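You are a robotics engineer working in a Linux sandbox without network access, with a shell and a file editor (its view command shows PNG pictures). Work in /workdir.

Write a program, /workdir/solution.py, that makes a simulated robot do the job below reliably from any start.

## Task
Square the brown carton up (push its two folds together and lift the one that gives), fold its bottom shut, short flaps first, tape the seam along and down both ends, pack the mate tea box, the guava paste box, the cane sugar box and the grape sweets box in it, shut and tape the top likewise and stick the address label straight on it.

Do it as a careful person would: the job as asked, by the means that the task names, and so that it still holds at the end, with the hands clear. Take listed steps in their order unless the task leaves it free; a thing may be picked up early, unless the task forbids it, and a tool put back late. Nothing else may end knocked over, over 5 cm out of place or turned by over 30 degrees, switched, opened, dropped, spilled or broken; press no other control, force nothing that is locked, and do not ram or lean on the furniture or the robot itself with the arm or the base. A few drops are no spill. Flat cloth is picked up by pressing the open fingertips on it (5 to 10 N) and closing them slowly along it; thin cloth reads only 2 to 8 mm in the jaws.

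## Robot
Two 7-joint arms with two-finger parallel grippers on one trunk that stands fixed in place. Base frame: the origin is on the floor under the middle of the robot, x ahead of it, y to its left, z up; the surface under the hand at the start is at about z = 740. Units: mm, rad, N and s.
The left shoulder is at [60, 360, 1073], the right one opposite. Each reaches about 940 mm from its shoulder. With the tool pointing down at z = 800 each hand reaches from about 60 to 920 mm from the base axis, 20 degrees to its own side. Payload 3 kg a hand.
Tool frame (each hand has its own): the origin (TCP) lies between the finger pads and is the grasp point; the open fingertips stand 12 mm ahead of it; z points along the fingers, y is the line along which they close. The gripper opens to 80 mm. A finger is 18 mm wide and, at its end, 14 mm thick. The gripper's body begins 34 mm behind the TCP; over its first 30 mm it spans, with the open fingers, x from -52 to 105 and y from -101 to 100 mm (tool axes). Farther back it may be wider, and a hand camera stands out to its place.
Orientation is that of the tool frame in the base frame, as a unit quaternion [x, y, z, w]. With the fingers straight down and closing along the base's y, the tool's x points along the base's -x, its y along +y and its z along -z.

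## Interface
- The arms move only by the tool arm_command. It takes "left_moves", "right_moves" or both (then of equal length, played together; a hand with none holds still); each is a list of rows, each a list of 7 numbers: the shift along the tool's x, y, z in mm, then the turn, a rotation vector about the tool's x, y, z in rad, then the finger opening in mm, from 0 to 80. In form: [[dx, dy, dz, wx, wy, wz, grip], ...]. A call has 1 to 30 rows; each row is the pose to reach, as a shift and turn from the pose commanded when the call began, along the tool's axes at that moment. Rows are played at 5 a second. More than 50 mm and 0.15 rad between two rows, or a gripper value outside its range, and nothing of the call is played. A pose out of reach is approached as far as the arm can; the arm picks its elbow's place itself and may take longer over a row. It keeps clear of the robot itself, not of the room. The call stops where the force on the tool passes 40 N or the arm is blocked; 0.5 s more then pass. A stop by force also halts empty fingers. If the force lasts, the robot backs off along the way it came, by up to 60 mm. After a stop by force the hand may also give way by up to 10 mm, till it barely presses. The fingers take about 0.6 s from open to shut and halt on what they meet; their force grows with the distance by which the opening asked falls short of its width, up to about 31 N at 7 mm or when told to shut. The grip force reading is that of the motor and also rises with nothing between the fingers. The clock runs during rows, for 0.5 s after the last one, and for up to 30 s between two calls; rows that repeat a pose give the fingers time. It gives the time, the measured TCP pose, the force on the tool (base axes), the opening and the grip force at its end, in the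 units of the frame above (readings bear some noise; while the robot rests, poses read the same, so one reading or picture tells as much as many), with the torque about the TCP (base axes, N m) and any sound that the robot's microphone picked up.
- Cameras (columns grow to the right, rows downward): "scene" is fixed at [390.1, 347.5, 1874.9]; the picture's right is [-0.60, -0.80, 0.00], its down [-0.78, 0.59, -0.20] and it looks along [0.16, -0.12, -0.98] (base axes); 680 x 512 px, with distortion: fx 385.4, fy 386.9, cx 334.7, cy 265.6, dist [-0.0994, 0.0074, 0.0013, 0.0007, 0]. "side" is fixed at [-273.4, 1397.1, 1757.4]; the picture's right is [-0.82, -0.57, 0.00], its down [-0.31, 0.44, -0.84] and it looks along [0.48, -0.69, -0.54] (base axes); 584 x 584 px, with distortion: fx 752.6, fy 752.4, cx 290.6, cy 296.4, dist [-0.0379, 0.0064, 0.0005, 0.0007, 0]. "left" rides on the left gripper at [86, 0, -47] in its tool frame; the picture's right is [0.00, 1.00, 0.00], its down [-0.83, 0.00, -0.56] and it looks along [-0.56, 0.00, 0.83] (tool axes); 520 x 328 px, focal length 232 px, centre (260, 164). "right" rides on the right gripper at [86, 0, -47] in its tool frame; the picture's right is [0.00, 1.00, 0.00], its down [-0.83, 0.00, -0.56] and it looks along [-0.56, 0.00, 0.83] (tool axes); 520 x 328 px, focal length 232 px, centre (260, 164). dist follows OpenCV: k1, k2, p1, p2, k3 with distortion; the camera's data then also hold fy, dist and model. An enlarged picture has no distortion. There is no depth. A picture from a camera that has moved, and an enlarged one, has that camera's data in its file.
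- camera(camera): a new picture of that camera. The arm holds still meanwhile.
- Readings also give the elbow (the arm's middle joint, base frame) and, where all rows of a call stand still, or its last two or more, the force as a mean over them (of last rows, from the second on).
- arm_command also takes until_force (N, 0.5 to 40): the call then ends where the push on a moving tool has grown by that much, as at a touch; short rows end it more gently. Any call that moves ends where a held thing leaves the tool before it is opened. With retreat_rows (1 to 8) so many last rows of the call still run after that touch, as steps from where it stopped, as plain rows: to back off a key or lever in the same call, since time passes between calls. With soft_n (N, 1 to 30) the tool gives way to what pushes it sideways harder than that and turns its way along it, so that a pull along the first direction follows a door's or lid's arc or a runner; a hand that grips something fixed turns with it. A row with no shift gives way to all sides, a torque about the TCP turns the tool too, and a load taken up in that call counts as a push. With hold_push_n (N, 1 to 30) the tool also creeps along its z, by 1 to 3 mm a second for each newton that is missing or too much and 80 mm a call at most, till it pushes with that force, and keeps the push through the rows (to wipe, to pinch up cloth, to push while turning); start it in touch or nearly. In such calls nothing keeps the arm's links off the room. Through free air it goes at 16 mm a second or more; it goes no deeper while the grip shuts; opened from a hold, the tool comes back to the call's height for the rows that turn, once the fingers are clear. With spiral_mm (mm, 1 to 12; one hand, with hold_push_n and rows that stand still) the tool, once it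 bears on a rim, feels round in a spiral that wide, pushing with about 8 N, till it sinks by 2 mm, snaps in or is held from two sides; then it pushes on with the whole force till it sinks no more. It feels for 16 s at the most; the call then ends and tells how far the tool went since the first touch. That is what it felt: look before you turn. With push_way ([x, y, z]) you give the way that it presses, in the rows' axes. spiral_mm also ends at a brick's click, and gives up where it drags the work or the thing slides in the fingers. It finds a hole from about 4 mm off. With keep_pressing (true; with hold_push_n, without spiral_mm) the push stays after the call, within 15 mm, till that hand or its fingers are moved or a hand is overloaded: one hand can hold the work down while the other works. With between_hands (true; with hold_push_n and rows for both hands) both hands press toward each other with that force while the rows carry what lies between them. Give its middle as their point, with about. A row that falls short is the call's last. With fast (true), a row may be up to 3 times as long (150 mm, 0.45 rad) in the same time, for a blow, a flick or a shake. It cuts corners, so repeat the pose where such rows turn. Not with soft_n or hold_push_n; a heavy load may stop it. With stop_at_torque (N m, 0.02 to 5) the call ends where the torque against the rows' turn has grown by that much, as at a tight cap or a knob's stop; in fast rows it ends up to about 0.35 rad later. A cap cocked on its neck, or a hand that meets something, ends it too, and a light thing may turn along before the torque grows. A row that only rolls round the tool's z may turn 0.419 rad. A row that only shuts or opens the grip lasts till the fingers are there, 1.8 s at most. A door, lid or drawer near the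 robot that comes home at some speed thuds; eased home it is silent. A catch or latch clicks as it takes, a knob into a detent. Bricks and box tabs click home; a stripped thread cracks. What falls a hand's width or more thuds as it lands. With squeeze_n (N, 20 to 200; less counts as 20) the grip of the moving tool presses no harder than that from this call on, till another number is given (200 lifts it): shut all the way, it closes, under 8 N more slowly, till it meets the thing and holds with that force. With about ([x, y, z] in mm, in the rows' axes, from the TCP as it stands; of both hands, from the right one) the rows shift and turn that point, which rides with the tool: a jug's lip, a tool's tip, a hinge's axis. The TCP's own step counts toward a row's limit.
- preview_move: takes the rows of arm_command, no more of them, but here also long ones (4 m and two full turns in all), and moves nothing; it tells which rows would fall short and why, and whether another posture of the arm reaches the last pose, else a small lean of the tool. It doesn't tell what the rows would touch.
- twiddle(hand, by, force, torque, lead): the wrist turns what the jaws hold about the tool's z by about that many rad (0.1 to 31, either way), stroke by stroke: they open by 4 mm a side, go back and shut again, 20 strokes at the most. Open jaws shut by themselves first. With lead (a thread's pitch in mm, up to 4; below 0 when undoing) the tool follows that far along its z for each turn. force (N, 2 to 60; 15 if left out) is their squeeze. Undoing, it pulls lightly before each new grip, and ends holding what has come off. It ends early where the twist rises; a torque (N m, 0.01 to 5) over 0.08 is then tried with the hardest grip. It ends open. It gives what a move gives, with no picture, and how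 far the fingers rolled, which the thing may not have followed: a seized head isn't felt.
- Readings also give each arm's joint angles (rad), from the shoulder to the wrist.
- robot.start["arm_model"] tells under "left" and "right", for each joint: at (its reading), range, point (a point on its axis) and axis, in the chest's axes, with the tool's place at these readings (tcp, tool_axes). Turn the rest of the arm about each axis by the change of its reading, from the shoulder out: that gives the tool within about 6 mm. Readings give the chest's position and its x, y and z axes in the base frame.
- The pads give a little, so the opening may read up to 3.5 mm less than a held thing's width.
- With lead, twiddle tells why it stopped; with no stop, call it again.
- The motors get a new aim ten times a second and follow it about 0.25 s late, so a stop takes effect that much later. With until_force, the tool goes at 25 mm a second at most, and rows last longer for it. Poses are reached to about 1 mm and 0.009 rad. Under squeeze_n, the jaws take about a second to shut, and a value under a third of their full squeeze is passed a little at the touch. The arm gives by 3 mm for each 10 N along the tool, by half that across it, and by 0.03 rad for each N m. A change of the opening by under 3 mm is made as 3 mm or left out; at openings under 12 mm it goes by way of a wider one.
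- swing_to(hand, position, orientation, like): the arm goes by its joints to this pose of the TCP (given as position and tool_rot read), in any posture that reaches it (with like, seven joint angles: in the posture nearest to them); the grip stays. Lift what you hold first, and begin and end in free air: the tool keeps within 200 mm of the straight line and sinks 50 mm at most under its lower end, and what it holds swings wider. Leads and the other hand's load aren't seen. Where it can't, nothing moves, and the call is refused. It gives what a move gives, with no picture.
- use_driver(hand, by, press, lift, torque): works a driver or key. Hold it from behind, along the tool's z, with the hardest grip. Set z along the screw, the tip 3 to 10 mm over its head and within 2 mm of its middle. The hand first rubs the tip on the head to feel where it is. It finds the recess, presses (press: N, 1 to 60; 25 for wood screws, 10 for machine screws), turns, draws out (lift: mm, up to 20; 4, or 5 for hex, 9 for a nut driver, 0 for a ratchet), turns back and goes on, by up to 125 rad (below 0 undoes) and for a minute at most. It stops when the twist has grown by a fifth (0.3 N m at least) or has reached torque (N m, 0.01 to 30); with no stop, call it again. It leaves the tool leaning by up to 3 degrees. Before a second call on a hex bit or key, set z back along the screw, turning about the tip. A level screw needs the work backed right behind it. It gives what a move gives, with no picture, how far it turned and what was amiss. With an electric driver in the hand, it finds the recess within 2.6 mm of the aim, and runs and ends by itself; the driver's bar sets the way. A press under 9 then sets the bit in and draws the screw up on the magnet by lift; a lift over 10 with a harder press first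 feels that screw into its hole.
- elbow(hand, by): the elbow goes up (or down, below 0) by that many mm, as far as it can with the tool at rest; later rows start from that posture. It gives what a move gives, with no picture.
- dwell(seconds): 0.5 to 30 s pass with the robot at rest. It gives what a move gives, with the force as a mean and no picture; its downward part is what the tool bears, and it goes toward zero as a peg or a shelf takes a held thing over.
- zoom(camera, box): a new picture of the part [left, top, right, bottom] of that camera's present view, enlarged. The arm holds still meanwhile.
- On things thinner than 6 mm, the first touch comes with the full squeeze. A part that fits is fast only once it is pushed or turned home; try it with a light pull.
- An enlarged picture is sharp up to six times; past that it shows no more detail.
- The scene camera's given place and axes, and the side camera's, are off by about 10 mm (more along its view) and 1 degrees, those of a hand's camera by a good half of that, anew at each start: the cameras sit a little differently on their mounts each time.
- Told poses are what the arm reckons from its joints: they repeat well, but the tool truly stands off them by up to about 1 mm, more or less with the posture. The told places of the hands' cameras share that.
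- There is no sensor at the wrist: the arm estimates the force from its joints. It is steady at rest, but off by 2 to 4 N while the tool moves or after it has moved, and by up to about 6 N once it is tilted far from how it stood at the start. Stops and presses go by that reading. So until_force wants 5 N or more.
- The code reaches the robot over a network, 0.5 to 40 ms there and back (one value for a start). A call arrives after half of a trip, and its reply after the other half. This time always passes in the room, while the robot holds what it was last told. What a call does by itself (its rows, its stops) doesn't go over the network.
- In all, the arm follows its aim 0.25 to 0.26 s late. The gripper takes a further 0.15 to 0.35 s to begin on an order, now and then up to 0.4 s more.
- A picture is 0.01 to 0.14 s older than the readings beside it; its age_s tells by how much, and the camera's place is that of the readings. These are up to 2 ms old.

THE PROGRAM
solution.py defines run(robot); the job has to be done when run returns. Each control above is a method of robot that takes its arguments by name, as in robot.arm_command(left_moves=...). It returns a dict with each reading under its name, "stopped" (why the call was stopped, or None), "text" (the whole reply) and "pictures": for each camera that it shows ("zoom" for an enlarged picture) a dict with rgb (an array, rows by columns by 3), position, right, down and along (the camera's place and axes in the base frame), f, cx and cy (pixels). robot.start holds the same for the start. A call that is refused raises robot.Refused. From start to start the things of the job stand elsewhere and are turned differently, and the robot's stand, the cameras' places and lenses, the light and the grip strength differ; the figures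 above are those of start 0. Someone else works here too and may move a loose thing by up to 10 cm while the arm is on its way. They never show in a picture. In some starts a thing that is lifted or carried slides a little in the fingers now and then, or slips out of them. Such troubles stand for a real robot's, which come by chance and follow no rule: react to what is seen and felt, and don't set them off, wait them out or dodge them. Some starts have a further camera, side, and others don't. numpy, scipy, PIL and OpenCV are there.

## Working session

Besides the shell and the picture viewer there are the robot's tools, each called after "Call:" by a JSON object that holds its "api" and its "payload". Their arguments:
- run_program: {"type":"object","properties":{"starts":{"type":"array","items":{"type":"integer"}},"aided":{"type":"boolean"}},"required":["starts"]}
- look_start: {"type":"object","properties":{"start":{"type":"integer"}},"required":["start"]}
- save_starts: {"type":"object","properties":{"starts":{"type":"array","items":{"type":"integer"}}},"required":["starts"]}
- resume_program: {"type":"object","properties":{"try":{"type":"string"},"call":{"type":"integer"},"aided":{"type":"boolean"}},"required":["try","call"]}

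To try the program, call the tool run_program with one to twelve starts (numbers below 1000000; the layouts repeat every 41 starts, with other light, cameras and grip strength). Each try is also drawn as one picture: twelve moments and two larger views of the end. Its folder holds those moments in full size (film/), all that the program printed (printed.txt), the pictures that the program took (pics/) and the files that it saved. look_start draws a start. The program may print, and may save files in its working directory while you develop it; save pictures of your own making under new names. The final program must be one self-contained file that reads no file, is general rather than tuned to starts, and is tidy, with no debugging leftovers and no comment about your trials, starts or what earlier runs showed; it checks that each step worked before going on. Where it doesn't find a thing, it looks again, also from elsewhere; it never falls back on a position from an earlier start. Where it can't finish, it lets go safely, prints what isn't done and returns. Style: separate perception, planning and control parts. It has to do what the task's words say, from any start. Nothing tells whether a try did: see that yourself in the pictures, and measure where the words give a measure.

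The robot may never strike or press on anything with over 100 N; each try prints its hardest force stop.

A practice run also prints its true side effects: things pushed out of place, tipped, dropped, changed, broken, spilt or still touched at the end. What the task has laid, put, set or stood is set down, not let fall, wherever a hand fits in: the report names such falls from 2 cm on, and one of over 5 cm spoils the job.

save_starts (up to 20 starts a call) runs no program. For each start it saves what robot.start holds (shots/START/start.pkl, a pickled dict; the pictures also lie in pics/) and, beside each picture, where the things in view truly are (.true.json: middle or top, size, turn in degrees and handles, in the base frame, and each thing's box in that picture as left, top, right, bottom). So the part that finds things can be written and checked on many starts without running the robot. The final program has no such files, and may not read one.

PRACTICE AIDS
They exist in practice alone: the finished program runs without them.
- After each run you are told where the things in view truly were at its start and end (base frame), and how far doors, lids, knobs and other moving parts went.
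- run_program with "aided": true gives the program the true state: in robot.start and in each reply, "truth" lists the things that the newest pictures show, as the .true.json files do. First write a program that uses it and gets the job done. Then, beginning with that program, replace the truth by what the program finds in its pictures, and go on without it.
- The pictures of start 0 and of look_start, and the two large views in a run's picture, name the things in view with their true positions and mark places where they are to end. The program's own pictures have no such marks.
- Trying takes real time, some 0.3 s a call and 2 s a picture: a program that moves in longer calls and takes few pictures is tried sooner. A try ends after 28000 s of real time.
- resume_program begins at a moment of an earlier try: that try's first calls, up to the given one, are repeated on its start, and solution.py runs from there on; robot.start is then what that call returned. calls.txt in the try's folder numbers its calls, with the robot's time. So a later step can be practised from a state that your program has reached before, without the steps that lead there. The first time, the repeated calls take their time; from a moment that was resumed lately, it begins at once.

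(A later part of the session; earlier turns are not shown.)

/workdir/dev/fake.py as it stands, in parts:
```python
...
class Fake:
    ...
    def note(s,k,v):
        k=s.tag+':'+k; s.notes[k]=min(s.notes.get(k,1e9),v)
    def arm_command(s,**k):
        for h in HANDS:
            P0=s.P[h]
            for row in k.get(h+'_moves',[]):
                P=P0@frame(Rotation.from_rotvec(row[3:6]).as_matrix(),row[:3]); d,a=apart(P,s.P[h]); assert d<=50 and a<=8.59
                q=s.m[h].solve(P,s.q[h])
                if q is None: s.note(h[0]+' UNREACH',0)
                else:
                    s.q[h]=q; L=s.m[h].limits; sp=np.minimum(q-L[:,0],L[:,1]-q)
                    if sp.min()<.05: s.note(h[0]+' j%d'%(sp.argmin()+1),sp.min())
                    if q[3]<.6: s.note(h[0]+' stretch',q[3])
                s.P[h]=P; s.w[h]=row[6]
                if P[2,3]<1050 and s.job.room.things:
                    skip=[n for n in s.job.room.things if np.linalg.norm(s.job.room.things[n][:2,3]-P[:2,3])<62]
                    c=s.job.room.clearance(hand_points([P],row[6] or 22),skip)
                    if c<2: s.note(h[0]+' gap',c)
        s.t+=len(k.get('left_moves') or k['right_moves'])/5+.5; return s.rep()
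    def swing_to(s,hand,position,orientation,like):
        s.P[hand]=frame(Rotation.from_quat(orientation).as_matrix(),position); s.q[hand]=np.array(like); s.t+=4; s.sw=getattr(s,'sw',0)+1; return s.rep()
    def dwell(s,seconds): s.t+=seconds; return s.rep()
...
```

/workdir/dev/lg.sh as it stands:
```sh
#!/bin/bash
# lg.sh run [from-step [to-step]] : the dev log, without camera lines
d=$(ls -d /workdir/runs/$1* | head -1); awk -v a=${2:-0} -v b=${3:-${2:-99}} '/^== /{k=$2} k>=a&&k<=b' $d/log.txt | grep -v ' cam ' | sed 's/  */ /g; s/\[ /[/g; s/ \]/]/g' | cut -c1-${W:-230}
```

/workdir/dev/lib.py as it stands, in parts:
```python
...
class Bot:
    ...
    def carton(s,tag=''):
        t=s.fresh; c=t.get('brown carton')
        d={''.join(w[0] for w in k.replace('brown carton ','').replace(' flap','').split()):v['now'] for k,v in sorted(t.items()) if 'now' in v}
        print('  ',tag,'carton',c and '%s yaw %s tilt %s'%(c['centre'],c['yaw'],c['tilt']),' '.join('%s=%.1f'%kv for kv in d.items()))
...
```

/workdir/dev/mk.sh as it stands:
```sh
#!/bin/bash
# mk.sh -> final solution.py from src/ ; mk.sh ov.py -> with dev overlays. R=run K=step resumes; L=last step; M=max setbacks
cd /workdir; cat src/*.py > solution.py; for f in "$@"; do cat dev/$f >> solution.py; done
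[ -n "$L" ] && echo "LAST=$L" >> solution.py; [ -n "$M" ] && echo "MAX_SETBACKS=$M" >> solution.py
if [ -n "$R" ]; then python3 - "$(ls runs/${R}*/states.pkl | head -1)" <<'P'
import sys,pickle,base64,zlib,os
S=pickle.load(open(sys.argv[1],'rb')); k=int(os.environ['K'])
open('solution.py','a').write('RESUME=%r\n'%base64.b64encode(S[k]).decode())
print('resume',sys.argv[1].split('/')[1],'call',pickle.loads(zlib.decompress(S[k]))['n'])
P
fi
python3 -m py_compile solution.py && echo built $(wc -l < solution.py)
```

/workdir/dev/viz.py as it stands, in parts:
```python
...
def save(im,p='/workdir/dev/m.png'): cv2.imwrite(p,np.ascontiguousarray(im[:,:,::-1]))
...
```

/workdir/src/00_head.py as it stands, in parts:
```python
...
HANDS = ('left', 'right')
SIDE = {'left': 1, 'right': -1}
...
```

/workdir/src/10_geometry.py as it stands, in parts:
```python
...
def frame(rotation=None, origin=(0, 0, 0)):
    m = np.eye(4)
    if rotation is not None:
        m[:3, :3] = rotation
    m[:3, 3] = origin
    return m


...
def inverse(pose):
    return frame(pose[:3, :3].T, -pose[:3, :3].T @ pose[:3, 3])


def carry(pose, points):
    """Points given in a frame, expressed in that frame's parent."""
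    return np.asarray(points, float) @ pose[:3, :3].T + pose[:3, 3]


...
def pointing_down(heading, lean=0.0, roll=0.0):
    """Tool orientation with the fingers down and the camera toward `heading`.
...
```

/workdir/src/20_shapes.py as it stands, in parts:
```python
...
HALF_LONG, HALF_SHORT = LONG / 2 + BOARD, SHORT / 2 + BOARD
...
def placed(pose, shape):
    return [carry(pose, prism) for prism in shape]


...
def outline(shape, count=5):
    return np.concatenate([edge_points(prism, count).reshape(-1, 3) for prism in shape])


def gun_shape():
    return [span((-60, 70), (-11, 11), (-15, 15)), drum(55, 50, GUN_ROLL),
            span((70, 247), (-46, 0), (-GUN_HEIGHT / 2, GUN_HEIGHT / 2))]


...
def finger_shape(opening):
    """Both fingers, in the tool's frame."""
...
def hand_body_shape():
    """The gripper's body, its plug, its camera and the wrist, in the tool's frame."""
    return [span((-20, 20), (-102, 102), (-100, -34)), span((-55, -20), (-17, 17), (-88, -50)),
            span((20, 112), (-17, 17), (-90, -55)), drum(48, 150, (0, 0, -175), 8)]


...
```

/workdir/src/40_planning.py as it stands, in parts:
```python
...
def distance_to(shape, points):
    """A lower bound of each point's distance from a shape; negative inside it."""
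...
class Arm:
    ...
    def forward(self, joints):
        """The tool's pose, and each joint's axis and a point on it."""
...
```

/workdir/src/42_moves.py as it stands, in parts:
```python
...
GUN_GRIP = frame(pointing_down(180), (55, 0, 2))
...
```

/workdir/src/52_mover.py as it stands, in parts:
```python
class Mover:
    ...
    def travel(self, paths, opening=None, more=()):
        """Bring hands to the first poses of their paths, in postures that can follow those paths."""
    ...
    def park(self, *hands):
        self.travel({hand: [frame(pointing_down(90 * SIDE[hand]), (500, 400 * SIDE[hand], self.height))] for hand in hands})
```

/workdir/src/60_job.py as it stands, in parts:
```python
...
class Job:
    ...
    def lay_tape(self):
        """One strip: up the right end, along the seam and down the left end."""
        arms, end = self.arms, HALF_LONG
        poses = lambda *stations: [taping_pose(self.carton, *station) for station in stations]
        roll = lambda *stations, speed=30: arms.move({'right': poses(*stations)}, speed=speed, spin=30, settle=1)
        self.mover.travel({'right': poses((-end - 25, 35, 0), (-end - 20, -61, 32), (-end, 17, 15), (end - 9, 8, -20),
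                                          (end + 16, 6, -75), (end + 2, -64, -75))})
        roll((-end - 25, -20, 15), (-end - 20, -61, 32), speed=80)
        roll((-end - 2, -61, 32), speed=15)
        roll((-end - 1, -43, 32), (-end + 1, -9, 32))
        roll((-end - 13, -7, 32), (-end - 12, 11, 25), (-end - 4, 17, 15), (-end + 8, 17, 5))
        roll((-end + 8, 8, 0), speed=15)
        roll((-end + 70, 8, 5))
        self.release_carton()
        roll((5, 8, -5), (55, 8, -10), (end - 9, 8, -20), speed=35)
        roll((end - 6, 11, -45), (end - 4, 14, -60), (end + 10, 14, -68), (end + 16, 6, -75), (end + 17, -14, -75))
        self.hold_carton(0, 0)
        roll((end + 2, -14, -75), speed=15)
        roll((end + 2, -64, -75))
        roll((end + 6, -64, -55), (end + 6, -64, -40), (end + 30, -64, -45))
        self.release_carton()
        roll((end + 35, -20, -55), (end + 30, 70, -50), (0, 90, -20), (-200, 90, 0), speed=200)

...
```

```bash
cd /workdir; dev/lg.sh 052 | head -120
```

```text
== 0 finding the things (after call 0)
#1 1s survey/rise L[474 367 1131] F[-0.8 0.3 0.5] w80 R[662 -24 1130] F[2.1 -0.8 -2.8] w80 | C[575 155 742] y-90 t0 w2 
#2 4s _run_code/survey L[540 340 1130] F[-1.3 -0.1 0.4] w80 R[540 -340 1130] F[3.1 -0.9 -0.6] w80 | C[575 155 742] y-90 t0 w2 
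#5 7s _run_code/survey L[600 400 1130] F[-0.8 1.5 0.4] w80 R[600 -400 1130] F[1.6 -2.1 -2.7] w80 | C[575 155 742] y-90 t0 w2 
#8 9s _run_code/survey L[640 300 1130] F[1.5 0.4 0.3] w80 R[640 -300 1130] F[-0.8 -2.3 -1.9] w80 | C[575 155 742] y-90 t0 w2 
#11 12s _run_code/survey L[600 320 1130] F[-0.5 1.4 1.1] w80 R[600 -320 1129] F[1. 0. -1.1] w80 | C[575 155 742] y-90 t0 w2 
#14 14s _run_code/survey L[580 200 1130] F[0.5 1.2 -0.4] w80 R[580 -200 1130] F[0.3 -0.7 -2.7] w80 | C[575 155 742] y-90 t0 w2 
 carton [574.5 37.8 0.2] skew -88.0 [0 0 0 0] sup 0.50/2953 moved [-25.5 37.8 0.2] err[-0.7 -42.2 -0.2] 0.2 | C[575 155 742] y-90 t0 w2 
 carton [574.4 79.9 0.2] skew -88.0 [0 0 0 0] sup 0.94/6107 moved [-1.6 -0.1 0.2] err[-0.8 -0.1 -0.2] 0.2 | C[575 155 742] y-90 t0 w2 
 carton [574.4 79.9 0.2] skew -88.0 [0 0 0 0] sup 0.94/6115 moved [-0. -0. 0.] err[-0.8 -0.1 -0.2] 0.2 | C[575 155 742] y-90 t0 w2 
 locate other [438.4 527.2 87.1] score 0.58 sup 0.57/451 guava paste box err[-0.6 -0.8] 0.1
 locate other [718.2 390.4 103.] score 0.54 sup 0.87/594 grape sweets box err[-0.8 -0.6] 0.0
 locate other [505.6 384.7 43.7] score 0.56 sup 0.86/735 mate tea box err[-0.4 -0.3] -0.3
 locate other [618.4 354.9 116.6] score 0.77 sup 0.97/782 cane sugar box err[-0.6 -0.1] -0.4
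 locate red [522.4 -242.7 4.9] score 0.73 sup 0.93/939 red tape gun err[0.4 0.3] -0.1
 locate white [565. -369.2 -0.2] score 0.89 sup 0.96/1795 address label err[-0. 0.8] -0.2
== 1 squaring the carton (after call 16)
#17 21s look_from/travel L[554 270 1130] F[0.8 0.3 0.1] w80 R[555 -111 1130] F[2.6 -0.7 -3.1] w80 | C[575 155 742] y-90 t0 w2 
 carton [574. 80.8 0.1] skew -88.0 [0 0 0 0] sup 0.94/1415 moved [-0.4 0.8 -0.1] err[-1.1 0.7 -0.2] 0.1 | C[575 155 742] y-90 t0 w2 
#20 22s square/travel L[594 282 1130] F[1.2 0.1 -0.6] w30 R[594 -119 1130] F[0.9 -0.6 -2.6] w30 | C[575 155 742] y-90 t0 w2 
#21 24s square/travel L[594 281 813] F[0.2 0.2 1.2] w30 R[595 -119 814] F[1.3 -0.7 -0.1] w30 | C[575 155 742] y-90 t0 w2 
 carton [574.9 80.8 0.1] skew -88.0 [0 0 0 0] sup 0.66/737 moved [0.9 0. -0.] err[-0.2 0.8 -0.2] 0.1 | C[575 155 742] y-90 t0 w2 
#24 27s _run_code/square L[594 281 752] F[-1. -0.6 2.] w30 R[594 -119 754] F[0.3 0.1 0.4] w30 | C[575 155 742] y-90 t0 w2 
#25 28s _run_code/square L[594 275 752] F[-0.9 11.1 0.6] w30 R[595 -113 753] F[1.2 -12.7 1.1] w31 | C[575 155 742] y-90 t0 w2 
#26 29s _run_code/square L[594 275 752] F[-0.8 22.9 0.7] w30 R[596 -113 753] F[-0.4 -25.1 2.6] w31 | C[576 155 742] y-90 t0 w2 
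#27 30s _run_code/square L[595 275 752] F[-1.7 28.7 1.] w30 R[596 -113 753] F[-1.7 -30.1 5.3] w31 | C[576 155 742] y-90 t0 w2 
#28 31s _run_code/square L[595 275 753] F[-0.4 29.8 -1.] w30 R[596 -112 760] F[-0.6 -32.6 -0.2] w31 | C[576 155 742] y-90 t0 w5 
#29 32s _run_code/square L[594 275 752] F[-0.1 27.5 -1.5] w30 R[596 -110 776] F[1.7 -26.7 2.] w31 | C[576 155 742] y-90 t0 w11 
#30 33s _run_code/square L[594 276 756] F[-1. 22.6 -1.7] w30 R[596 -106 790] F[0.7 -24.1 2.1] w31 | C[576 156 744] y-90 t1 w17 
#31 34s _run_code/square L[594 276 770] F[0.1 18.7 -1.2] w30 R[596 -101 805] F[1. -20.3 3.1] w30 | C[575 155 751] y-90 t5 w28 
#32 36s _run_code/square L[594 270 800] F[-1. 13.1 -0.9] w30 R[595 -94 822] F[0.7 -15.1 2.] w30 | C[575 152 766] y-90 t13 w44 
#33 37s _run_code/square L[594 262 830] F[-1.1 12.4 1.7] w30 R[595 -83 838] F[-1.8 -12.7 3.1] w30 | C[576 148 781] y-90 t21 w60 
#34 38s _run_code/square L[595 252 851] F[1.7 6.4 0.4] w30 R[595 -65 856] F[0.4 -5.2 -0.8] w30 | C[576 142 792] y-90 t27 w77 
#35 39s _run_code/square L[594 238 869] F[1.2 6.4 1.7] w30 R[594 -45 870] F[2.6 -4.8 0.3] w30 | C[575 133 801] y-90 t33 w94 
#36 41s _run_code/square L[594 224 882] F[0.8 1.4 -1.9] w30 R[594 -22 880] F[-0.2 -1.4 -2.2] w30 | C[575 124 809] y-90 t38 w110 
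#37 42s _run_code/square L[594 217 890] F[1.6 0.6 -3.2] w30 R[594 -5 886] F[0.6 -1.9 -2.7] w30 | C[576 118 814] y-89 t40 w120 
#38 43s _run_code/square L[594 212 894] F[0.2 1.2 -4.1] w30 R[594 16 892] F[1.4 -1.9 -0.3] w30 | C[575 116 816] y-90 t43 w130 
#39 44s _run_code/square L[595 211 900] F[0.8 11.3 -2.4] w30 R[595 26 892] F[0.9 -12. -0.1] w30 | C[576 119 820] y-90 t45 w135 
#40 50s square/wait dwell L[595 211 900] F[0.8 11.2 -2.7] w30 R[595 27 892] F[1. -11.9 -0.2] w30 | C[576 119 820] y-90 t45 w135 
#41 53s _run_code/square L[594 268 787] F[0.3 0.3 -1.8] w30 R[594 1 888] F[2.9 -2.2 -1.] w30 | C[575 135 742] y-90 t0 w86 
#42 55s _run_code/square L[594 295 808] F[1. 1. -2.] w30 R[594 -34 887] F[1.2 0.5 -2.4] w30 | C[575 135 742] y-90 t0 w86 
#43 57s travel/rise L[594 295 1130] F[0. 0.1 -2.7] w30 R[594 -34 1130] F[0.6 -1.5 -3.2] w30 | C[575 135 742] y-90 t0 w86 
#44 59s travel/swing swing_to L[574 333 1130] F[-0.3 0.5 0.3] w30 | C[575 135 742] y-90 t0 w86 
#45 60s look_from/travel L[573 332 1130] F[-0.7 -0.1 0.1] w80 R[574 -47 1130] F[2.5 0.2 -1.4] w80 | C[575 135 742] y-90 t0 w86 
 carton [574.5 130.2 0.1] skew -4.0 [0.1 1.7 0.9 0.2] sup 0.95/1373 moved [-19.4 -12.6 0.] err[-0.5 0.5 -0.2] 0.1 | C[575 135 742] y-90 t0 w86 
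== 2 standing the carton on its top (after call 47)
#48 62s park/travel L[500 400 1130] F[-0.3 0.2 0.] w80 | C[575 135 742] y-90 t0 w86 
#49 65s stand_up/travel R[405 124 1190] F[1.2 1. -1.5] w50 | C[575 135 742] y-90 t0 w86 
#50 67s stand_up/travel R[405 125 895] F[0.1 0. -0.7] w50 | C[575 135 742] y-90 t0 w86 
 carton [576.9 131.4 0.4] skew -3.9 [-0.4 -0.3 -2.1 0.2] sup 0.88/1018 moved [2.4 1.2 0.2] err[1.9 1.6 -0.2] 0.4 | C[575 135 742] y-90 t0 w86 
#52 69s _run_code/stand_up R[460 125 895] F[0. 1.7 -1.2] w50 | C[575 135 742] y-90 t0 w86 
#53 71s stand_up/grip R[460 125 895] F[-1. 1.3 0.2] w3 | C[575 135 742] y-90 t0 w86 
#54 77s _run_code/stand_up R[652 26 1021] F[0.9 -1.3 -3.2] w3 | C[502 32 899] y-88 t87 w86 
#55 79s _run_code/stand_up R[652 26 992] F[0.8 -0.7 1.3] w3 | C[499 33 877] y-88 t90 w86 
#56 80s stand_up/grip R[652 27 991] F[0.6 -1. -1.5] w30 | C[499 33 876] y-88 t90 w86 
#57 82s _run_code/stand_up R[651 27 1041] F[1.4 0.1 -3.3] w30 | C[499 33 876] y-88 t90 w86 
#58 83s travel/rise L[500 400 1178] F[-1.7 1.4 0.] w80 R[651 27 1178] F[2.8 -1.5 -2.2] w30 | C[499 33 876] y-88 t90 w86 
#59 85s travel/swing swing_to R[554 -160 1178] F[1.9 0.7 -0.9] w30 | C[499 33 876] y-88 t90 w86 
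#60 87s look_from/travel L[555 220 1178] F[-0.7 0.9 0.9] w80 R[555 -160 1178] F[0.4 -0.9 -0.3] w80 | C[499 33 876] y-88 t90 w86 
 carton [575.7 30.1 1.9] skew -4.2 [1. 0.5 0.3 1.] sup 0.85/1243 moved [0.7 0.1 0.2] err[-0.1 -0. 0.5] -0.1 | C[499 33 876] y-88 t90 w86 
== 3 shutting the bottom (after call 62)
#63 90s fold_short_flaps/travel L[564 186 1224] F[0.2 -1.2 -2.9] w0 R[591 -127 1225] F[-0.2 1. -0.4] w0 | C[499 33 876] y-88 t90 w86 
#64 92s fold_short_flaps/travel L[564 186 994] F[0.2 -0.7 -2.1] w0 R[591 -126 995] F[0.4 1.1 0.7] w0 | C[499 33 876] y-88 t90 w86 
 carton [575.6 30.6 1.7] skew -4.3 [8.2 -0.2 4.4 8.5] sup 0.89/1715 moved [-0.1 0.5 -0.3] err[-0.1 1.1 0.5] -0.3 | C[499 33 876] y-88 t90 w86 
#67 93s shut/fold_short_flaps L[564 166 994] F[-0.1 -0.5 -3.3] w0 R[590 -106 994] F[1.2 0.7 -0.2] w0 | C[499 33 876] y-88 t90 w86 
#68 98s shut/fold_short_flaps L[574 116 928] F[-4.9 11. 5.3] w0 R[582 -57 929] F[5.5 -8.7 2.] w0 | C[503 29 876] y-90 t90 w92 lb=144 rb=153 
#69 109s fold_short_flaps/wait dwell L[574 117 928] F[-4.2 11.2 4.2] w0 R[582 -57 928] F[5.2 -9.2 2.2] w0 | C[503 29 876] y-90 t90 w92 lb=146 rb=154 
#70 111s shut/fold_short_flaps L[574 112 983] F[-0.3 -0.4 -1.9] w0 R[580 -50 982] F[2.5 0.1 -0.7] w0 | C[501 29 876] y-91 t90 w92 lb=88 rb=93 
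#71 113s travel/rise L[574 112 1212] F[0.1 0. -3.5] w0 R[580 -51 1211] F[2.9 0.9 -0.9] w0 | C[501 29 876] y-91 t90 w92 lb=88 rb=93 
#72 116s look_from/travel L[555 220 1178] F[-0.8 0.5 -0.4] w80 R[555 -160 1178] F[3.2 -0.4 -1.2] w80 | C[501 29 876] y-91 t90 w92 lb=88 rb=93 
 carton [577.7 30.9 -0.6] skew 1.7 [1.9 -0.5 87.8 87.9] sup 0.86/1154 moved [2.1 0.9 -2.5] err[-0. 0.6 0.5] 0.4 | C[501 29 876] y-91 t90 w92 lb=88 rb=93
#75 120s fold_long_flaps/travel L[678 69 1178] F[-0.3 0. -0.1] w80 R[478 -8 1179] F[1.4 -1.4 -2.1] w80 | C[501 29 876] y-91 t90 w92 lb=88 rb=93 
#76 121s fold_long_flaps/travel L[678 69 1008] F[-0.6 0. 0.] w80 R[477 -8 1008] F[2.7 -0.1 -2.] w80 | C[501 29 876] y-91 t90 w92 lb=88 rb=93 
 carton [577.1 30.8 -1.1] skew 1.0 [2.7 1.8 87.8 87.9] sup 0.89/839 moved [-0.6 -0.2 -0.5] err[-0.7 2. 0.5] -0.1 | C[501 29 876] y-91 t90 w92 lb=88 rb=93
#79 126s shut/fold_long_flaps L[617 70 954] F[-4.5 1.9 6.2] w80 R[535 -8 959] F[3.9 0.3 8.3] w80 | C[500 30 876] y-90 t90 w90 bb=85 fb=82 lb=89 rb=93 
#80 131s fold_long_flaps/wait dwell L[617 70 954] F[-4.4 2. 6.1] w80 R[535 -8 958] F[3.8 0.5 7.] w80 | C[500 30 876] y-90 t90 w91 bb=85 fb=83 lb=89 rb=93 
#81 132s shut/fold_long_flaps L[645 71 1001] F[0.2 0.1 -1.1] w80 R[510 -9 1000] F[1.1 -1.1 -1.8] w80 | C[500 30 876] y-90 t90 w90 bb=48 fb=46 lb=88 rb=93 
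#82 134s travel/rise L[644 71 1152] F[0.1 0.9 -1.4] w80 R[510 -8 1153] F[0.8 -0.2 -1.7] w80 | C[500 30 876] y-90 t90 w90 bb=48 fb=46 lb=88 rb=93 
#83 136s travel/swing swing_to L[558 221 1153] F[0.2 -0.3 1.2] w80 | C[500 30 876] y-90 t90 w90 bb=48 fb=46 lb=88 rb=93 
#84 139s look_from/travel L[558 221 1152] F[-1. -0.7 0.8] w80 R[558 -159 1152] F[1.4 0. -1.8] w80 | C[500 30 876] y-90 t90 w90 bb=48 fb=46 lb=88 rb=93 
 carton [577.1 31.4 0.1] skew 0.5 [47.8 47.1 90.4 90.] sup 0.94/1387 moved [-0.6 0.5 0.7] err[0.3 0.6 0.5] 0.1 | C[500 30 876] y-90 t90 w90 bb=48 fb=46 lb=88 rb=93
== 4 taping the bottom (after call 86)
#87 141s hold_carton/travel L[577 95 1152] F[0.7 0.1 -1.3] w72 | C[500 30 876] y-90 t90 w90 bb=48 fb=46 lb=88 rb=93 
#88 142s hold_carton/travel L[576 96 1010] F[1.3 0.3 -2.] w72 | C[500 30 876] y-90 t90 w90 bb=48 fb=46 lb=88 rb=93 
#89 144s tape/hold_carton L[578 96 958] F[-0.4 0.1 9.5] w71 | C[501 30 876] y-90 t90 w90 bb=82 fb=83 lb=89 rb=93 
#90 146s tape/hold_carton L[578 96 953] F[-1.3 0. 12.6] w70 | C[501 30 876] y-90 t90 w90 bb=90 fb=90 lb=90 rb=93 
#91 146s look_from/travel R[556 -158 1131] F[1.9 -0.3 -1.6] w80 | C[501 30 876] y-90 t90 w90 bb=90 fb=90 lb=90 rb=93 
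 carton [576.8 31.8 0.3] skew 0.1 [90.4 91.4 89.8 90.] sup 0.92/461 moved [-0.3 0.4 0.2] err[-1. 1.3 0.5] 0.3 | C[501 30 876] y-90 t90 w90 bb=90 fb=90 lb=90 rb=93
#93 149s look_from/travel R[562 -372 1130] F[3.2 -1.2 -2.6] w80 | C[501 30 876] y-90 t90 w90 bb=90 fb=90 lb=90 rb=93 
 locate red [522.4 -242.6 5.] score 0.83 sup 0.97/137 red tape gun err[0.4 0.4] -0.0
#95 153s take_gun/travel R[577 -228 1143] F[1.9 -0.7 -1.8] w50 | C[501 30 876] y-90 t90 w90 bb=90 fb=90 lb=90 rb=93 
#96 155s take_gun/travel R[576 -229 815] F[2.7 -0.3 -0.1] w50 | C[501 30 876] y-90 t90 w90 bb=90 fb=90 lb=90 rb=93 
#97 157s tape/take_gun R[578 -238 771] F[0.3 1.2 -0.8] w50 | C[501 30 876] y-90 t90 w90 bb=90 fb=90 lb=90 rb=93 
#98 159s take_gun/grip R[577 -237 775] F[0.9 -0.1 3.9] w23 | C[501 30 876] y-90 t90 w90 bb=90 fb=90 lb=90 rb=93 
#99 161s tape/take_gun R[577 -239 811] F[0.9 -1.6 -6.9] w22 | C[501 30 876] y-90 t90 w90 bb=90 fb=90 lb=90 rb=93 
#100 163s travel/rise R[576 -238 1142] F[0.8 0.1 -5.2] w22 | C[501 30 876] y-90 t90 w90 bb=90 fb=90 lb=90 rb=93 
#101 168s lay_tape/travel R[575 -140 1154] F[0.7 1.2 -5.1] w22 | C[501 30 876] y-90 t90 w90 bb=90 fb=90 lb=90 rb=93 
#102 171s tape/lay_tape R[576 -226 1013] F[1.4 1.2 -5.6] w22 | C[501 30 876] y-90 t90 w90 bb=90 fb=90 lb=90 rb=93 
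#103 173s tape/lay_tape R[576 -210 1014] F[0.2 -6.6 -4.4] w22 | C[501 30 876] y-90 t90 w90 bb=90 fb=90 lb=90 rb=93 
#104 176s tape/lay_tape R[576 -207 1065] F[-1.5 -4.1 -7.7] w23 | C[501 31 877] y-90 t90 w90 bb=90 fb=90 lb=90 rb=93 heard: rip, rip
#105 181s tape/lay_tape R[576 -123 1132] F[0.1 1.1 -4.5] w22 | C[501 30 876] y-90 t90 w90 bb=90 fb=90 lb=90 rb=93 
#106 183s tape/lay_tape R[575 -108 1131] F[-0.5 -0.7 4.4] w22 | C[501 30 876] y-90 t90 w90 bb=90 fb=90 lb=91 rb=93 heard: rip
#107 186s tape/lay_tape R[575 -61 1127] F[1.6 -1.1 3.8] w22 | C[501 30 876] y-90 t90 w90 bb=90 fb=90 lb=92 rb=93 heard: rip
#108 187s lay_tape/release_carton L[577 96 1015] F[-1.2 -0.9 -0.8] w72 | C[500 30 876] y-90 t90 w90 bb=90 fb=90 lb=92 rb=93 
#109 189s travel/rise L[577 96 1130] F[0.3 -0.6 -2.6] w72 | C[501 30 876] y-90 t90 w90 bb=90 fb=90 lb=92 rb=93 
#110 191s park/travel L[500 401 1130] F[-2.5 0.4 0.8] w72 | C[501 30 876] y-90 t90 w90 bb=90 fb=90 lb=92 rb=93 
#111 195s tape/lay_tape R[576 58 1134] F[1.1 -0.6 5.6] w22 | C[501 30 876] y-90 t90 w90 bb=90 fb=90 lb=92 rb=93 heard: rip, rip
#112 199s tape/lay_tape R[575 166 1132] F[0.7 -0.8 3.4] w22 | C[501 31 877] y-90 t90 w90 bb=90 fb=90 lb=92 rb=93 heard: rip, rip
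#113 203s tape/lay_tape R[574 271 1078] F[0.3 0.5 -2.8] w22 | C[501 30 876] y-90 t90 w90 bb=90 fb=90 lb=92 rb=93 
#114 208s tape/lay_tape R[574 327 1004] F[-0.5 0.5 -2.5] w22 | C[501 30 876] y-90 t90 w90 bb=90 fb=90 lb=92 rb=93 
#115 211s hold_carton/travel L[577 33 1131] F[-1. 0.2 -0.1] w72 | C[501 30 876] y-90 t90 w90 bb=90 fb=90 lb=92 rb=93 
#116 213s hold_carton/travel L[577 32 1011] F[-0.2 -1. -0.6] w72 | C[501 30 876] y-90 t90 w90 bb=90 fb=90 lb=92 rb=93 
#117 215s lay_tape/hold_carton L[577 32 954] F[0.2 -0.2 -0.7] w72 | C[501 30 876] y-90 t90 w90 bb=90 fb=90 lb=92 rb=93 
#118 216s lay_tape/hold_carton L[578 32 950] F[-0.8 1.2 7.6] w72 | C[501 30 876] y-90 t90 w90 bb=90 fb=90 lb=92 rb=93 
#119 218s tape/lay_tape R[572 315 1004] F[-0.3 9.9 -3.9] w22 | C[500 27 876] y-90 t90 w90 bb=90 fb=90 lb=92 rb=93 heard: rip
#120 220s tape/lay_tape R[572 315 954] F[-1.2 9.1 -4.] w22 | C[500 26 876] y-90 t90 w90 bb=90 fb=90 lb=92 rb=93 heard: rip
#121 226s tape/lay_tape R[574 279 1026] F[0. 0.9 -4.2] w22 | C[500 28 876] y-91 t90 w90 bb=90 fb=90 lb=92 rb=93 
#122 228s lay_tape/release_carton L[577 32 1017] F[-1. 0.8 -1.3] w72 | C[500 28 876] y-91 t90 w90 bb=90 fb=90 lb=92 rb=93 
#123 229s travel/rise L[576 32 1130] F[-1. 0.4 -0.1] w72 | C[500 28 876] y-91 t90 w90 bb=90 fb=90 lb=92 rb=93 
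#124 232s park/travel L[500 400 1130] F[-1.3 -0.5 -0.8] w72 | C[500 28 876] y-91 t90 w90 bb=90 fb=90 lb=92 rb=93 
```

```bash
cd /workdir; W=400 dev/lg.sh 052 | tail -6; ls runs/052_start0/film
```

```text
#123 229s travel/rise L[576 32 1130] F[-1. 0.4 -0.1] w72 | C[500 28 876] y-91 t90 w90 bb=90 fb=90 lb=92 rb=93 
#124 232s park/travel L[500 400 1130] F[-1.3 -0.5 -0.8] w72 | C[500 28 876] y-91 t90 w90 bb=90 fb=90 lb=92 rb=93 
#125 233s tape/lay_tape R[572 282 1134] F[0.5 1.1 -3.5] w22 | C[500 28 876] y-91 t90 w90 bb=90 fb=90 lb=92 rb=93 stopped in row 7 (right hand): the force on the tool passed its limit at 68 N (the readings are from after the stop) (hand on the other arm); the commanded pose is now the measured one heard: snap
#126 234s travel/rise R[576 281 1157] F[2.5 -1.9 -38.4] w22 | C[500 28 876] y-91 t90 w90 bb=90 fb=90 lb=92 rb=93 
 SETBACK the right hand fell short of its aim
END 126 C[500 28 876] y-91 t90 w90 bb=90 fb=90 lb=92 rb=93
00_0s.png
01_21s.png
02_32s.png
03_50s.png
04_67s.png
05_83s.png
06_109s.png
07_126s.png
08_149s.png
09_181s.png
10_208s.png
11_234s.png
```

View /workdir/runs/052_start0/film.png

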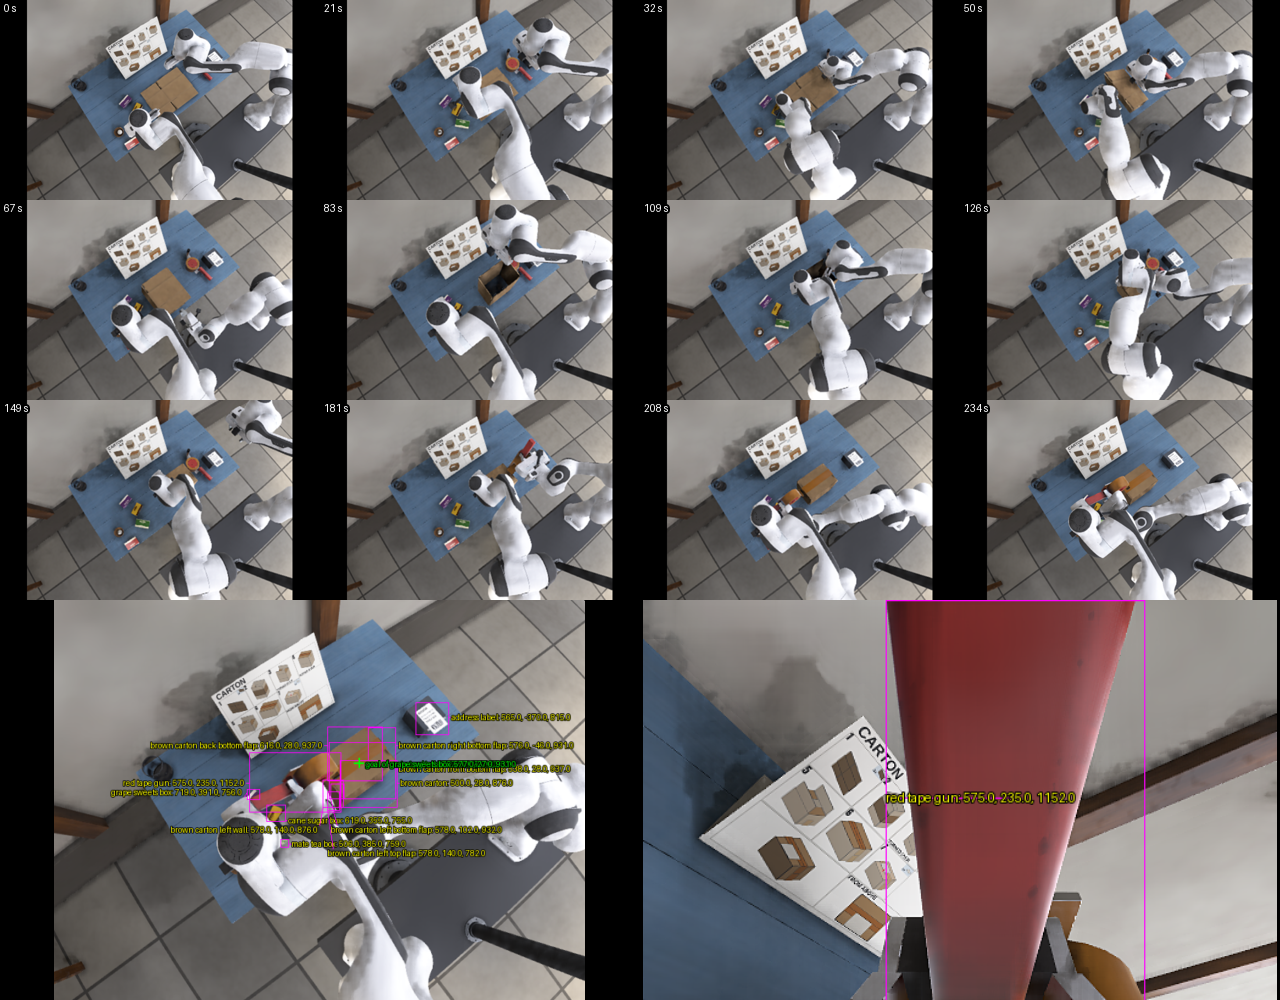

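```bash
cd /workdir; ls runs | tail -3; wc -l src/*.py dev/ov.py; python3 - <<'E'
from PIL import Image
im=Image.open('runs/052_start0/film/11_234s.png'); print(im.size)
ims=[Image.open('runs/052_start0/film/%s.png'%n).crop((270,150,470,330)).resize((600,540),Image.LANCZOS) for n in ('10_208s','11_234s')]
M=Image.new('RGB',(1200,540)); [M.paste(i,(600*k,0)) for k,i in enumerate(ims)]; M.save('dev/m.png')
E
grep -o 'heard.*' runs/052_start0/log.txt | head -20
```

```text
050_start8
051_start0
052_start0
   24 src/00_head.py
  107 src/10_geometry.py
  153 src/20_shapes.py
  238 src/30_perception.py
  128 src/32_finders.py
  161 src/40_planning.py
  306 src/42_moves.py
  100 src/50_control.py
   58 src/52_mover.py
  330 src/60_job.py
  102 dev/ov.py
 1707 total
(640, 400)
heard: rip, rip
heard: rip
heard: rip
heard: rip, rip
heard: rip, rip
heard: rip
heard: rip
heard: snap
```

View /workdir/dev/m.png

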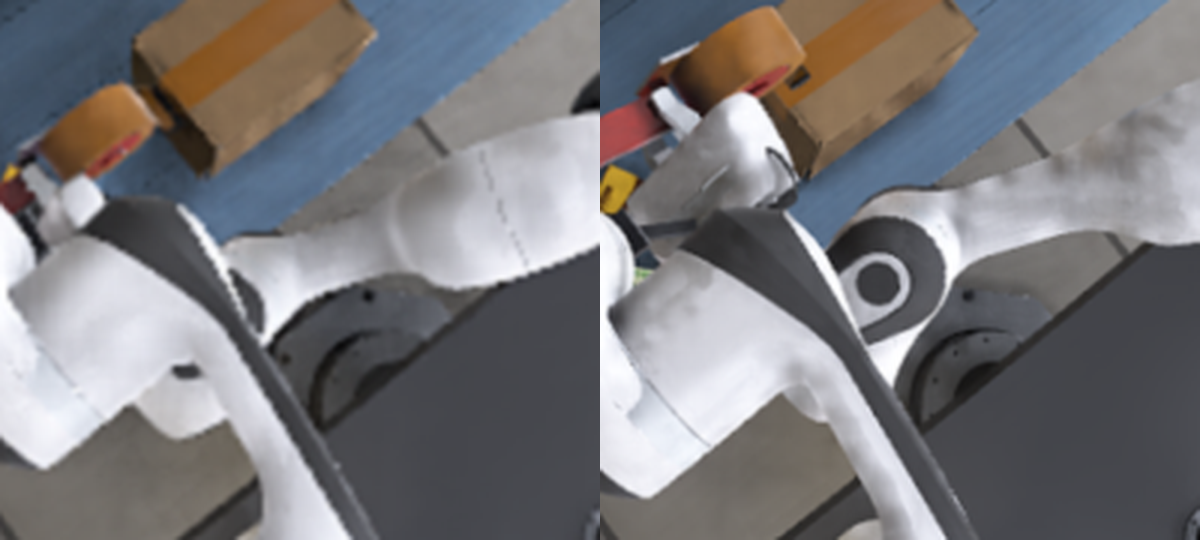

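```bash
cd /workdir
python3 - <<'E'
p='src/52_mover.py'; s=open(p).read()
s=s.replace("""        self.travel({hand: [frame(pointing_down(90 * SIDE[hand]), (500, 400 * SIDE[hand], self.height))] for hand in hands})""",
"""        self.travel({hand: [frame(pointing_down(90 * SIDE[hand]), (440, 570 * SIDE[hand], self.height))] for hand in hands})""")
open(p,'w').write(s)
p='src/60_job.py'; s=open(p).read()
s=s.replace("""        arms, end = self.arms, HALF_LONG
""","""        arms, end = self.arms, HALF_LONG
        self.mover.height = self.carton.crease + 275
""")
open(p,'w').write(s)
p='dev/fake.py'; s=open(p).read()
s=s.replace("""    def arm_command(s,**k):
        for h in HANDS:
            P0=s.P[h]
            for row in k.get(h+'_moves',[]):
                P=P0@""","""    def mutual(s):
        if np.linalg.norm(s.P['left'][:3,3]-s.P['right'][:3,3])>520: return
        sh={};cap={}
        for h in HANDS:
            own=finger_shape(s.w[h])+hand_body_shape()[:3]
            if h=='right' and s.w[h]==0 and s.tag.startswith('tap'): own=own+placed(inverse(GUN_GRIP),gun_shape())
            sh[h]=placed(s.P[h],own); pt=s.m[h].forward(s.q[h])[2]; fl=carry(s.P[h],(0,0,-125))
            cap[h]=np.vstack([np.linspace(a,b,6) for a,b in ((pt[3],pt[5]),(pt[5],pt[6]),(pt[6],fl))])
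        g=np.linalg.norm(cap['left'][:,None]-cap['right'][None],axis=-1).min()-105
        for a,b in (HANDS,HANDS[::-1]): g=min(g,distance_to(sh[a],outline(sh[b],6)).min(),distance_to(sh[a],cap[b]).min()-52)
        if g<25: s.note('mutual@%s'%traceback.extract_stack()[-5].name,g)
    def arm_command(s,**k):
        P00=dict(s.P)
        for i in range(len(k.get('left_moves') or k['right_moves'])):
            if i%2: s.mutual()
            for h in HANDS:
                if h+'_moves' not in k: continue
                P0=P00[h]; row=k[h+'_moves'][i]
                P=P0@""")
s=s.replace("""        s.P[hand]=frame(Rotation.from_quat""","""        for q in np.linspace(s.q[hand],like,12):
            s.q[hand]=q; s.P[hand]=s.m[hand].forward(q)[0]; s.mutual()
        s.P[hand]=frame(Rotation.from_quat""")
open(p,'w').write(s)
E
python3 dev/fake.py 0 27; R=052 K=4 M=1 dev/mk.sh ov.py
```

```text
0 edge 405 foot 885 spot [575.  30.] t671 sw11 cpu15 [squ:mutual@square 22.8] [shubot:mutual@fold_short_flaps -7.0] [shubot:mutual@rise 18.7] [shubot:mutual@travel 24.2] [shubot:mutual@fold_long_flaps 21.0] [tapbot:mutual@rise 20.3] [tapbot:mutual@<lambda> -21.6] [tapbot:mutual@release_carton 12.0] [opetop:mutual@travel 20.5] [opetop:mutual@spread 21.1] [shutop:mutual@fold_short_flaps -7.0] [shutop:mutual@rise 18.7] [shutop:mutual@fold_long_flaps 18.8] [taptop:mutual@rise 20.3] [taptop:mutual@<lambda> -21.6] [taptop:mutual@release_carton 12.0] [stilab:mutual@travel -21.9] [stilab:mutual@label 10.9]
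27 edge 410 foot 890 spot [545.  60.] t700 sw14 cpu20 [squ:mutual@square 22.8] [shubot:mutual@fold_short_flaps -7.0] [shubot:mutual@rise 18.7] [shubot:mutual@fold_long_flaps 19.8] [tapbot:mutual@rise 20.3] [tapbot:mutual@<lambda> -21.6] [tapbot:mutual@release_carton 12.0] [opetop:mutual@travel 20.2] [opetop:mutual@spread 20.6] [pacguapas:mutual@travel 24.8] [pacguapas:mutual@rise 24.8] [pacgraswe:mutual@travel 24.8] [pacgraswe:mutual@rise 24.8] [pacmattea:mutual@travel 24.8] [pacmattea:mutual@rise 24.8] [paccansug:mutual@travel 24.5] [paccansug:mutual@rise 24.8] [shutop:mutual@fold_short_flaps -7.0] [shutop:mutual@rise 18.7] [shutop:mutual@fold_long_flaps 20.0] [taptop:mutual@rise 20.3] [taptop:mutual@<lambda> -21.6] [taptop:mutual@release_carton 12.0] [stilab:mutual@label 10.6]
resume 052_start0 call 86
built 1710
```

Call:
{"api": "resume_program", "payload": {"try": "052_start0", "call": 86, "aided": true}}

```text
start 0: the program ran to its end; ended at 713 s after 256 calls; force stops 0; side effects: parcel sweets broken; parcel label is still touched; parcel back top is still touched; parcel front top is still touched; picture: runs/053_start0/film.png
truly, at the start (base frame, mm): brown carton middle [575.0, 155.0, 742.0], turned -90.0 degrees; mate tea box middle [506.0, 385.0, 759.0], turned -136.0 degrees; brown carton inside top [520.0, 155.0, 818.0], turned -90.0 degrees; guava paste box middle [439.0, 528.0, 757.0], turned 87.0 degrees; cane sugar box middle [619.0, 355.0, 755.0], turned -63.0 degrees; grape sweets box middle [719.0, 391.0, 756.0], turned 103.0 degrees; address label middle [565.0, -370.0, 815.0], turned -90.0 degrees; brown carton back top flap middle [674.0, 5.0, 751.0], turned to 0.0 degrees (shut 90.0, open 0.0); brown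 carton back wall middle [575.0, 5.0, 751.0], turned to 178.0 degrees (shut 90.0, open 0.0); red tape gun middle [614.0, -218.0, 769.0], turned 5.0 degrees; brown carton back bottom flap middle [476.0, 5.0, 751.0], turned to 0.0 degrees (shut 90.0, open 0.0); brown carton front top flap middle [674.0, 155.0, 742.0], turned to 0.0 degrees (shut 90.0, open 0.0); brown carton left top flap middle [670.0, 190.0, 748.0], turned to 0.0 degrees (shut 90.0, open 0.0); brown carton left bottom flap middle [480.0, 190.0, 748.0], turned to 0.0 degrees (shut 90.0, open 0.0); table football ball middle [557.0, 554.0, 763.0], turned -176.0 degrees; brown carton left wall middle [575.0, 190.0, 748.0], turned to 2.0 degrees (shut 90.0, open 0.0)
truly, at the end (base frame, mm): brown carton middle [657.0, 23.0, 802.0], turned -89.0 degrees; mate tea box middle [581.0, 22.0, 798.0], turned -179.0 degrees; brown carton inside top [580.0, 21.0, 748.0], turned -89.0 degrees; guava paste box middle [578.0, -7.0, 763.0], turned -1.0 degrees; cane sugar box middle [581.0, 22.0, 832.0], turned -179.0 degrees; grape sweets box middle [578.0, 50.0, 762.0], turned 3.0 degrees; address label middle [543.0, -370.0, 1119.0], turned -90.0 degrees; brown carton left top flap middle [578.0, 95.0, 855.0], turned to 95.5 degrees (shut 90.0, open 0.0); brown carton left wall middle [577.0, 133.0, 802.0], turned to 90.4 degrees (shut 90.0, open 0.0); brown carton back top flap middle [542.0, 21.0, 863.0], turned to 90.6 degrees (shut 90.0, open 0.0); brown carton front top flap middle [619.0, 22.0, 863.0], turned to 90.5 degrees (shut 90.0, open 0.0); brown carton left bottom flap middle [578.0, 95.0, 745.0], turned to 89.7 degrees (shut 90.0, open 0.0); brown carton back wall middle [503.0, 20.0, 802.0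], turned to 89.6 degrees (shut 90.0, open 0.0); brown carton right top flap middle [583.0, -52.0, 856.0], turned to 94.4 degrees (shut 90.0, open 0.0); brown carton back bottom flap middle [542.0, 21.0, 742.0], turned to 90.0 degrees (shut 90.0, open 0.0); brown carton front bottom flap middle [619.0, 22.0, 742.0], turned to 90.0 degrees (shut 90.0, open 0.0)
truly, parts that move: brown carton back top flap turns from 90 (shut) to 0 (open) degrees: 0 at the start, -93.7 to 90.7 on the way, 90.6 at the end; brown carton back wall turns from 90 (shut) to 0 (open) degrees: 178 at the start, 45 to 178 on the way, 89.6 at the end; brown carton back bottom flap turns from 90 (shut) to 0 (open) degrees: 0 at the start, -2.2 to 90.4 on the way, 90 at the end; brown carton front top flap turns from 90 (shut) to 0 (open) degrees: 0 at the start, -91.3 to 90.5 on the way, 90.5 at the end; brown carton left top flap turns from 90 (shut) to 0 (open) degrees: 0 at the start, -0.1 to 152.4 on the way, 95.5 at the end; brown carton left bottom flap turns from 90 (shut) to 0 (open) degrees: 0 at the start, 0 to 145.5 on the way, 89.7 at the end; brown carton left wall turns from 90 (shut) to 0 (open) degrees: 2 at the start, 2 to 135 on the way, 90.4 at the end; brown carton front bottom flap turns from 90 (shut) to 0 (open) degrees: 0 at the start, -0.8 to 90.5 on the way, 90 at the end
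sticking the label on: the right arm cannot swing there: it found no way there; nothing moved
```

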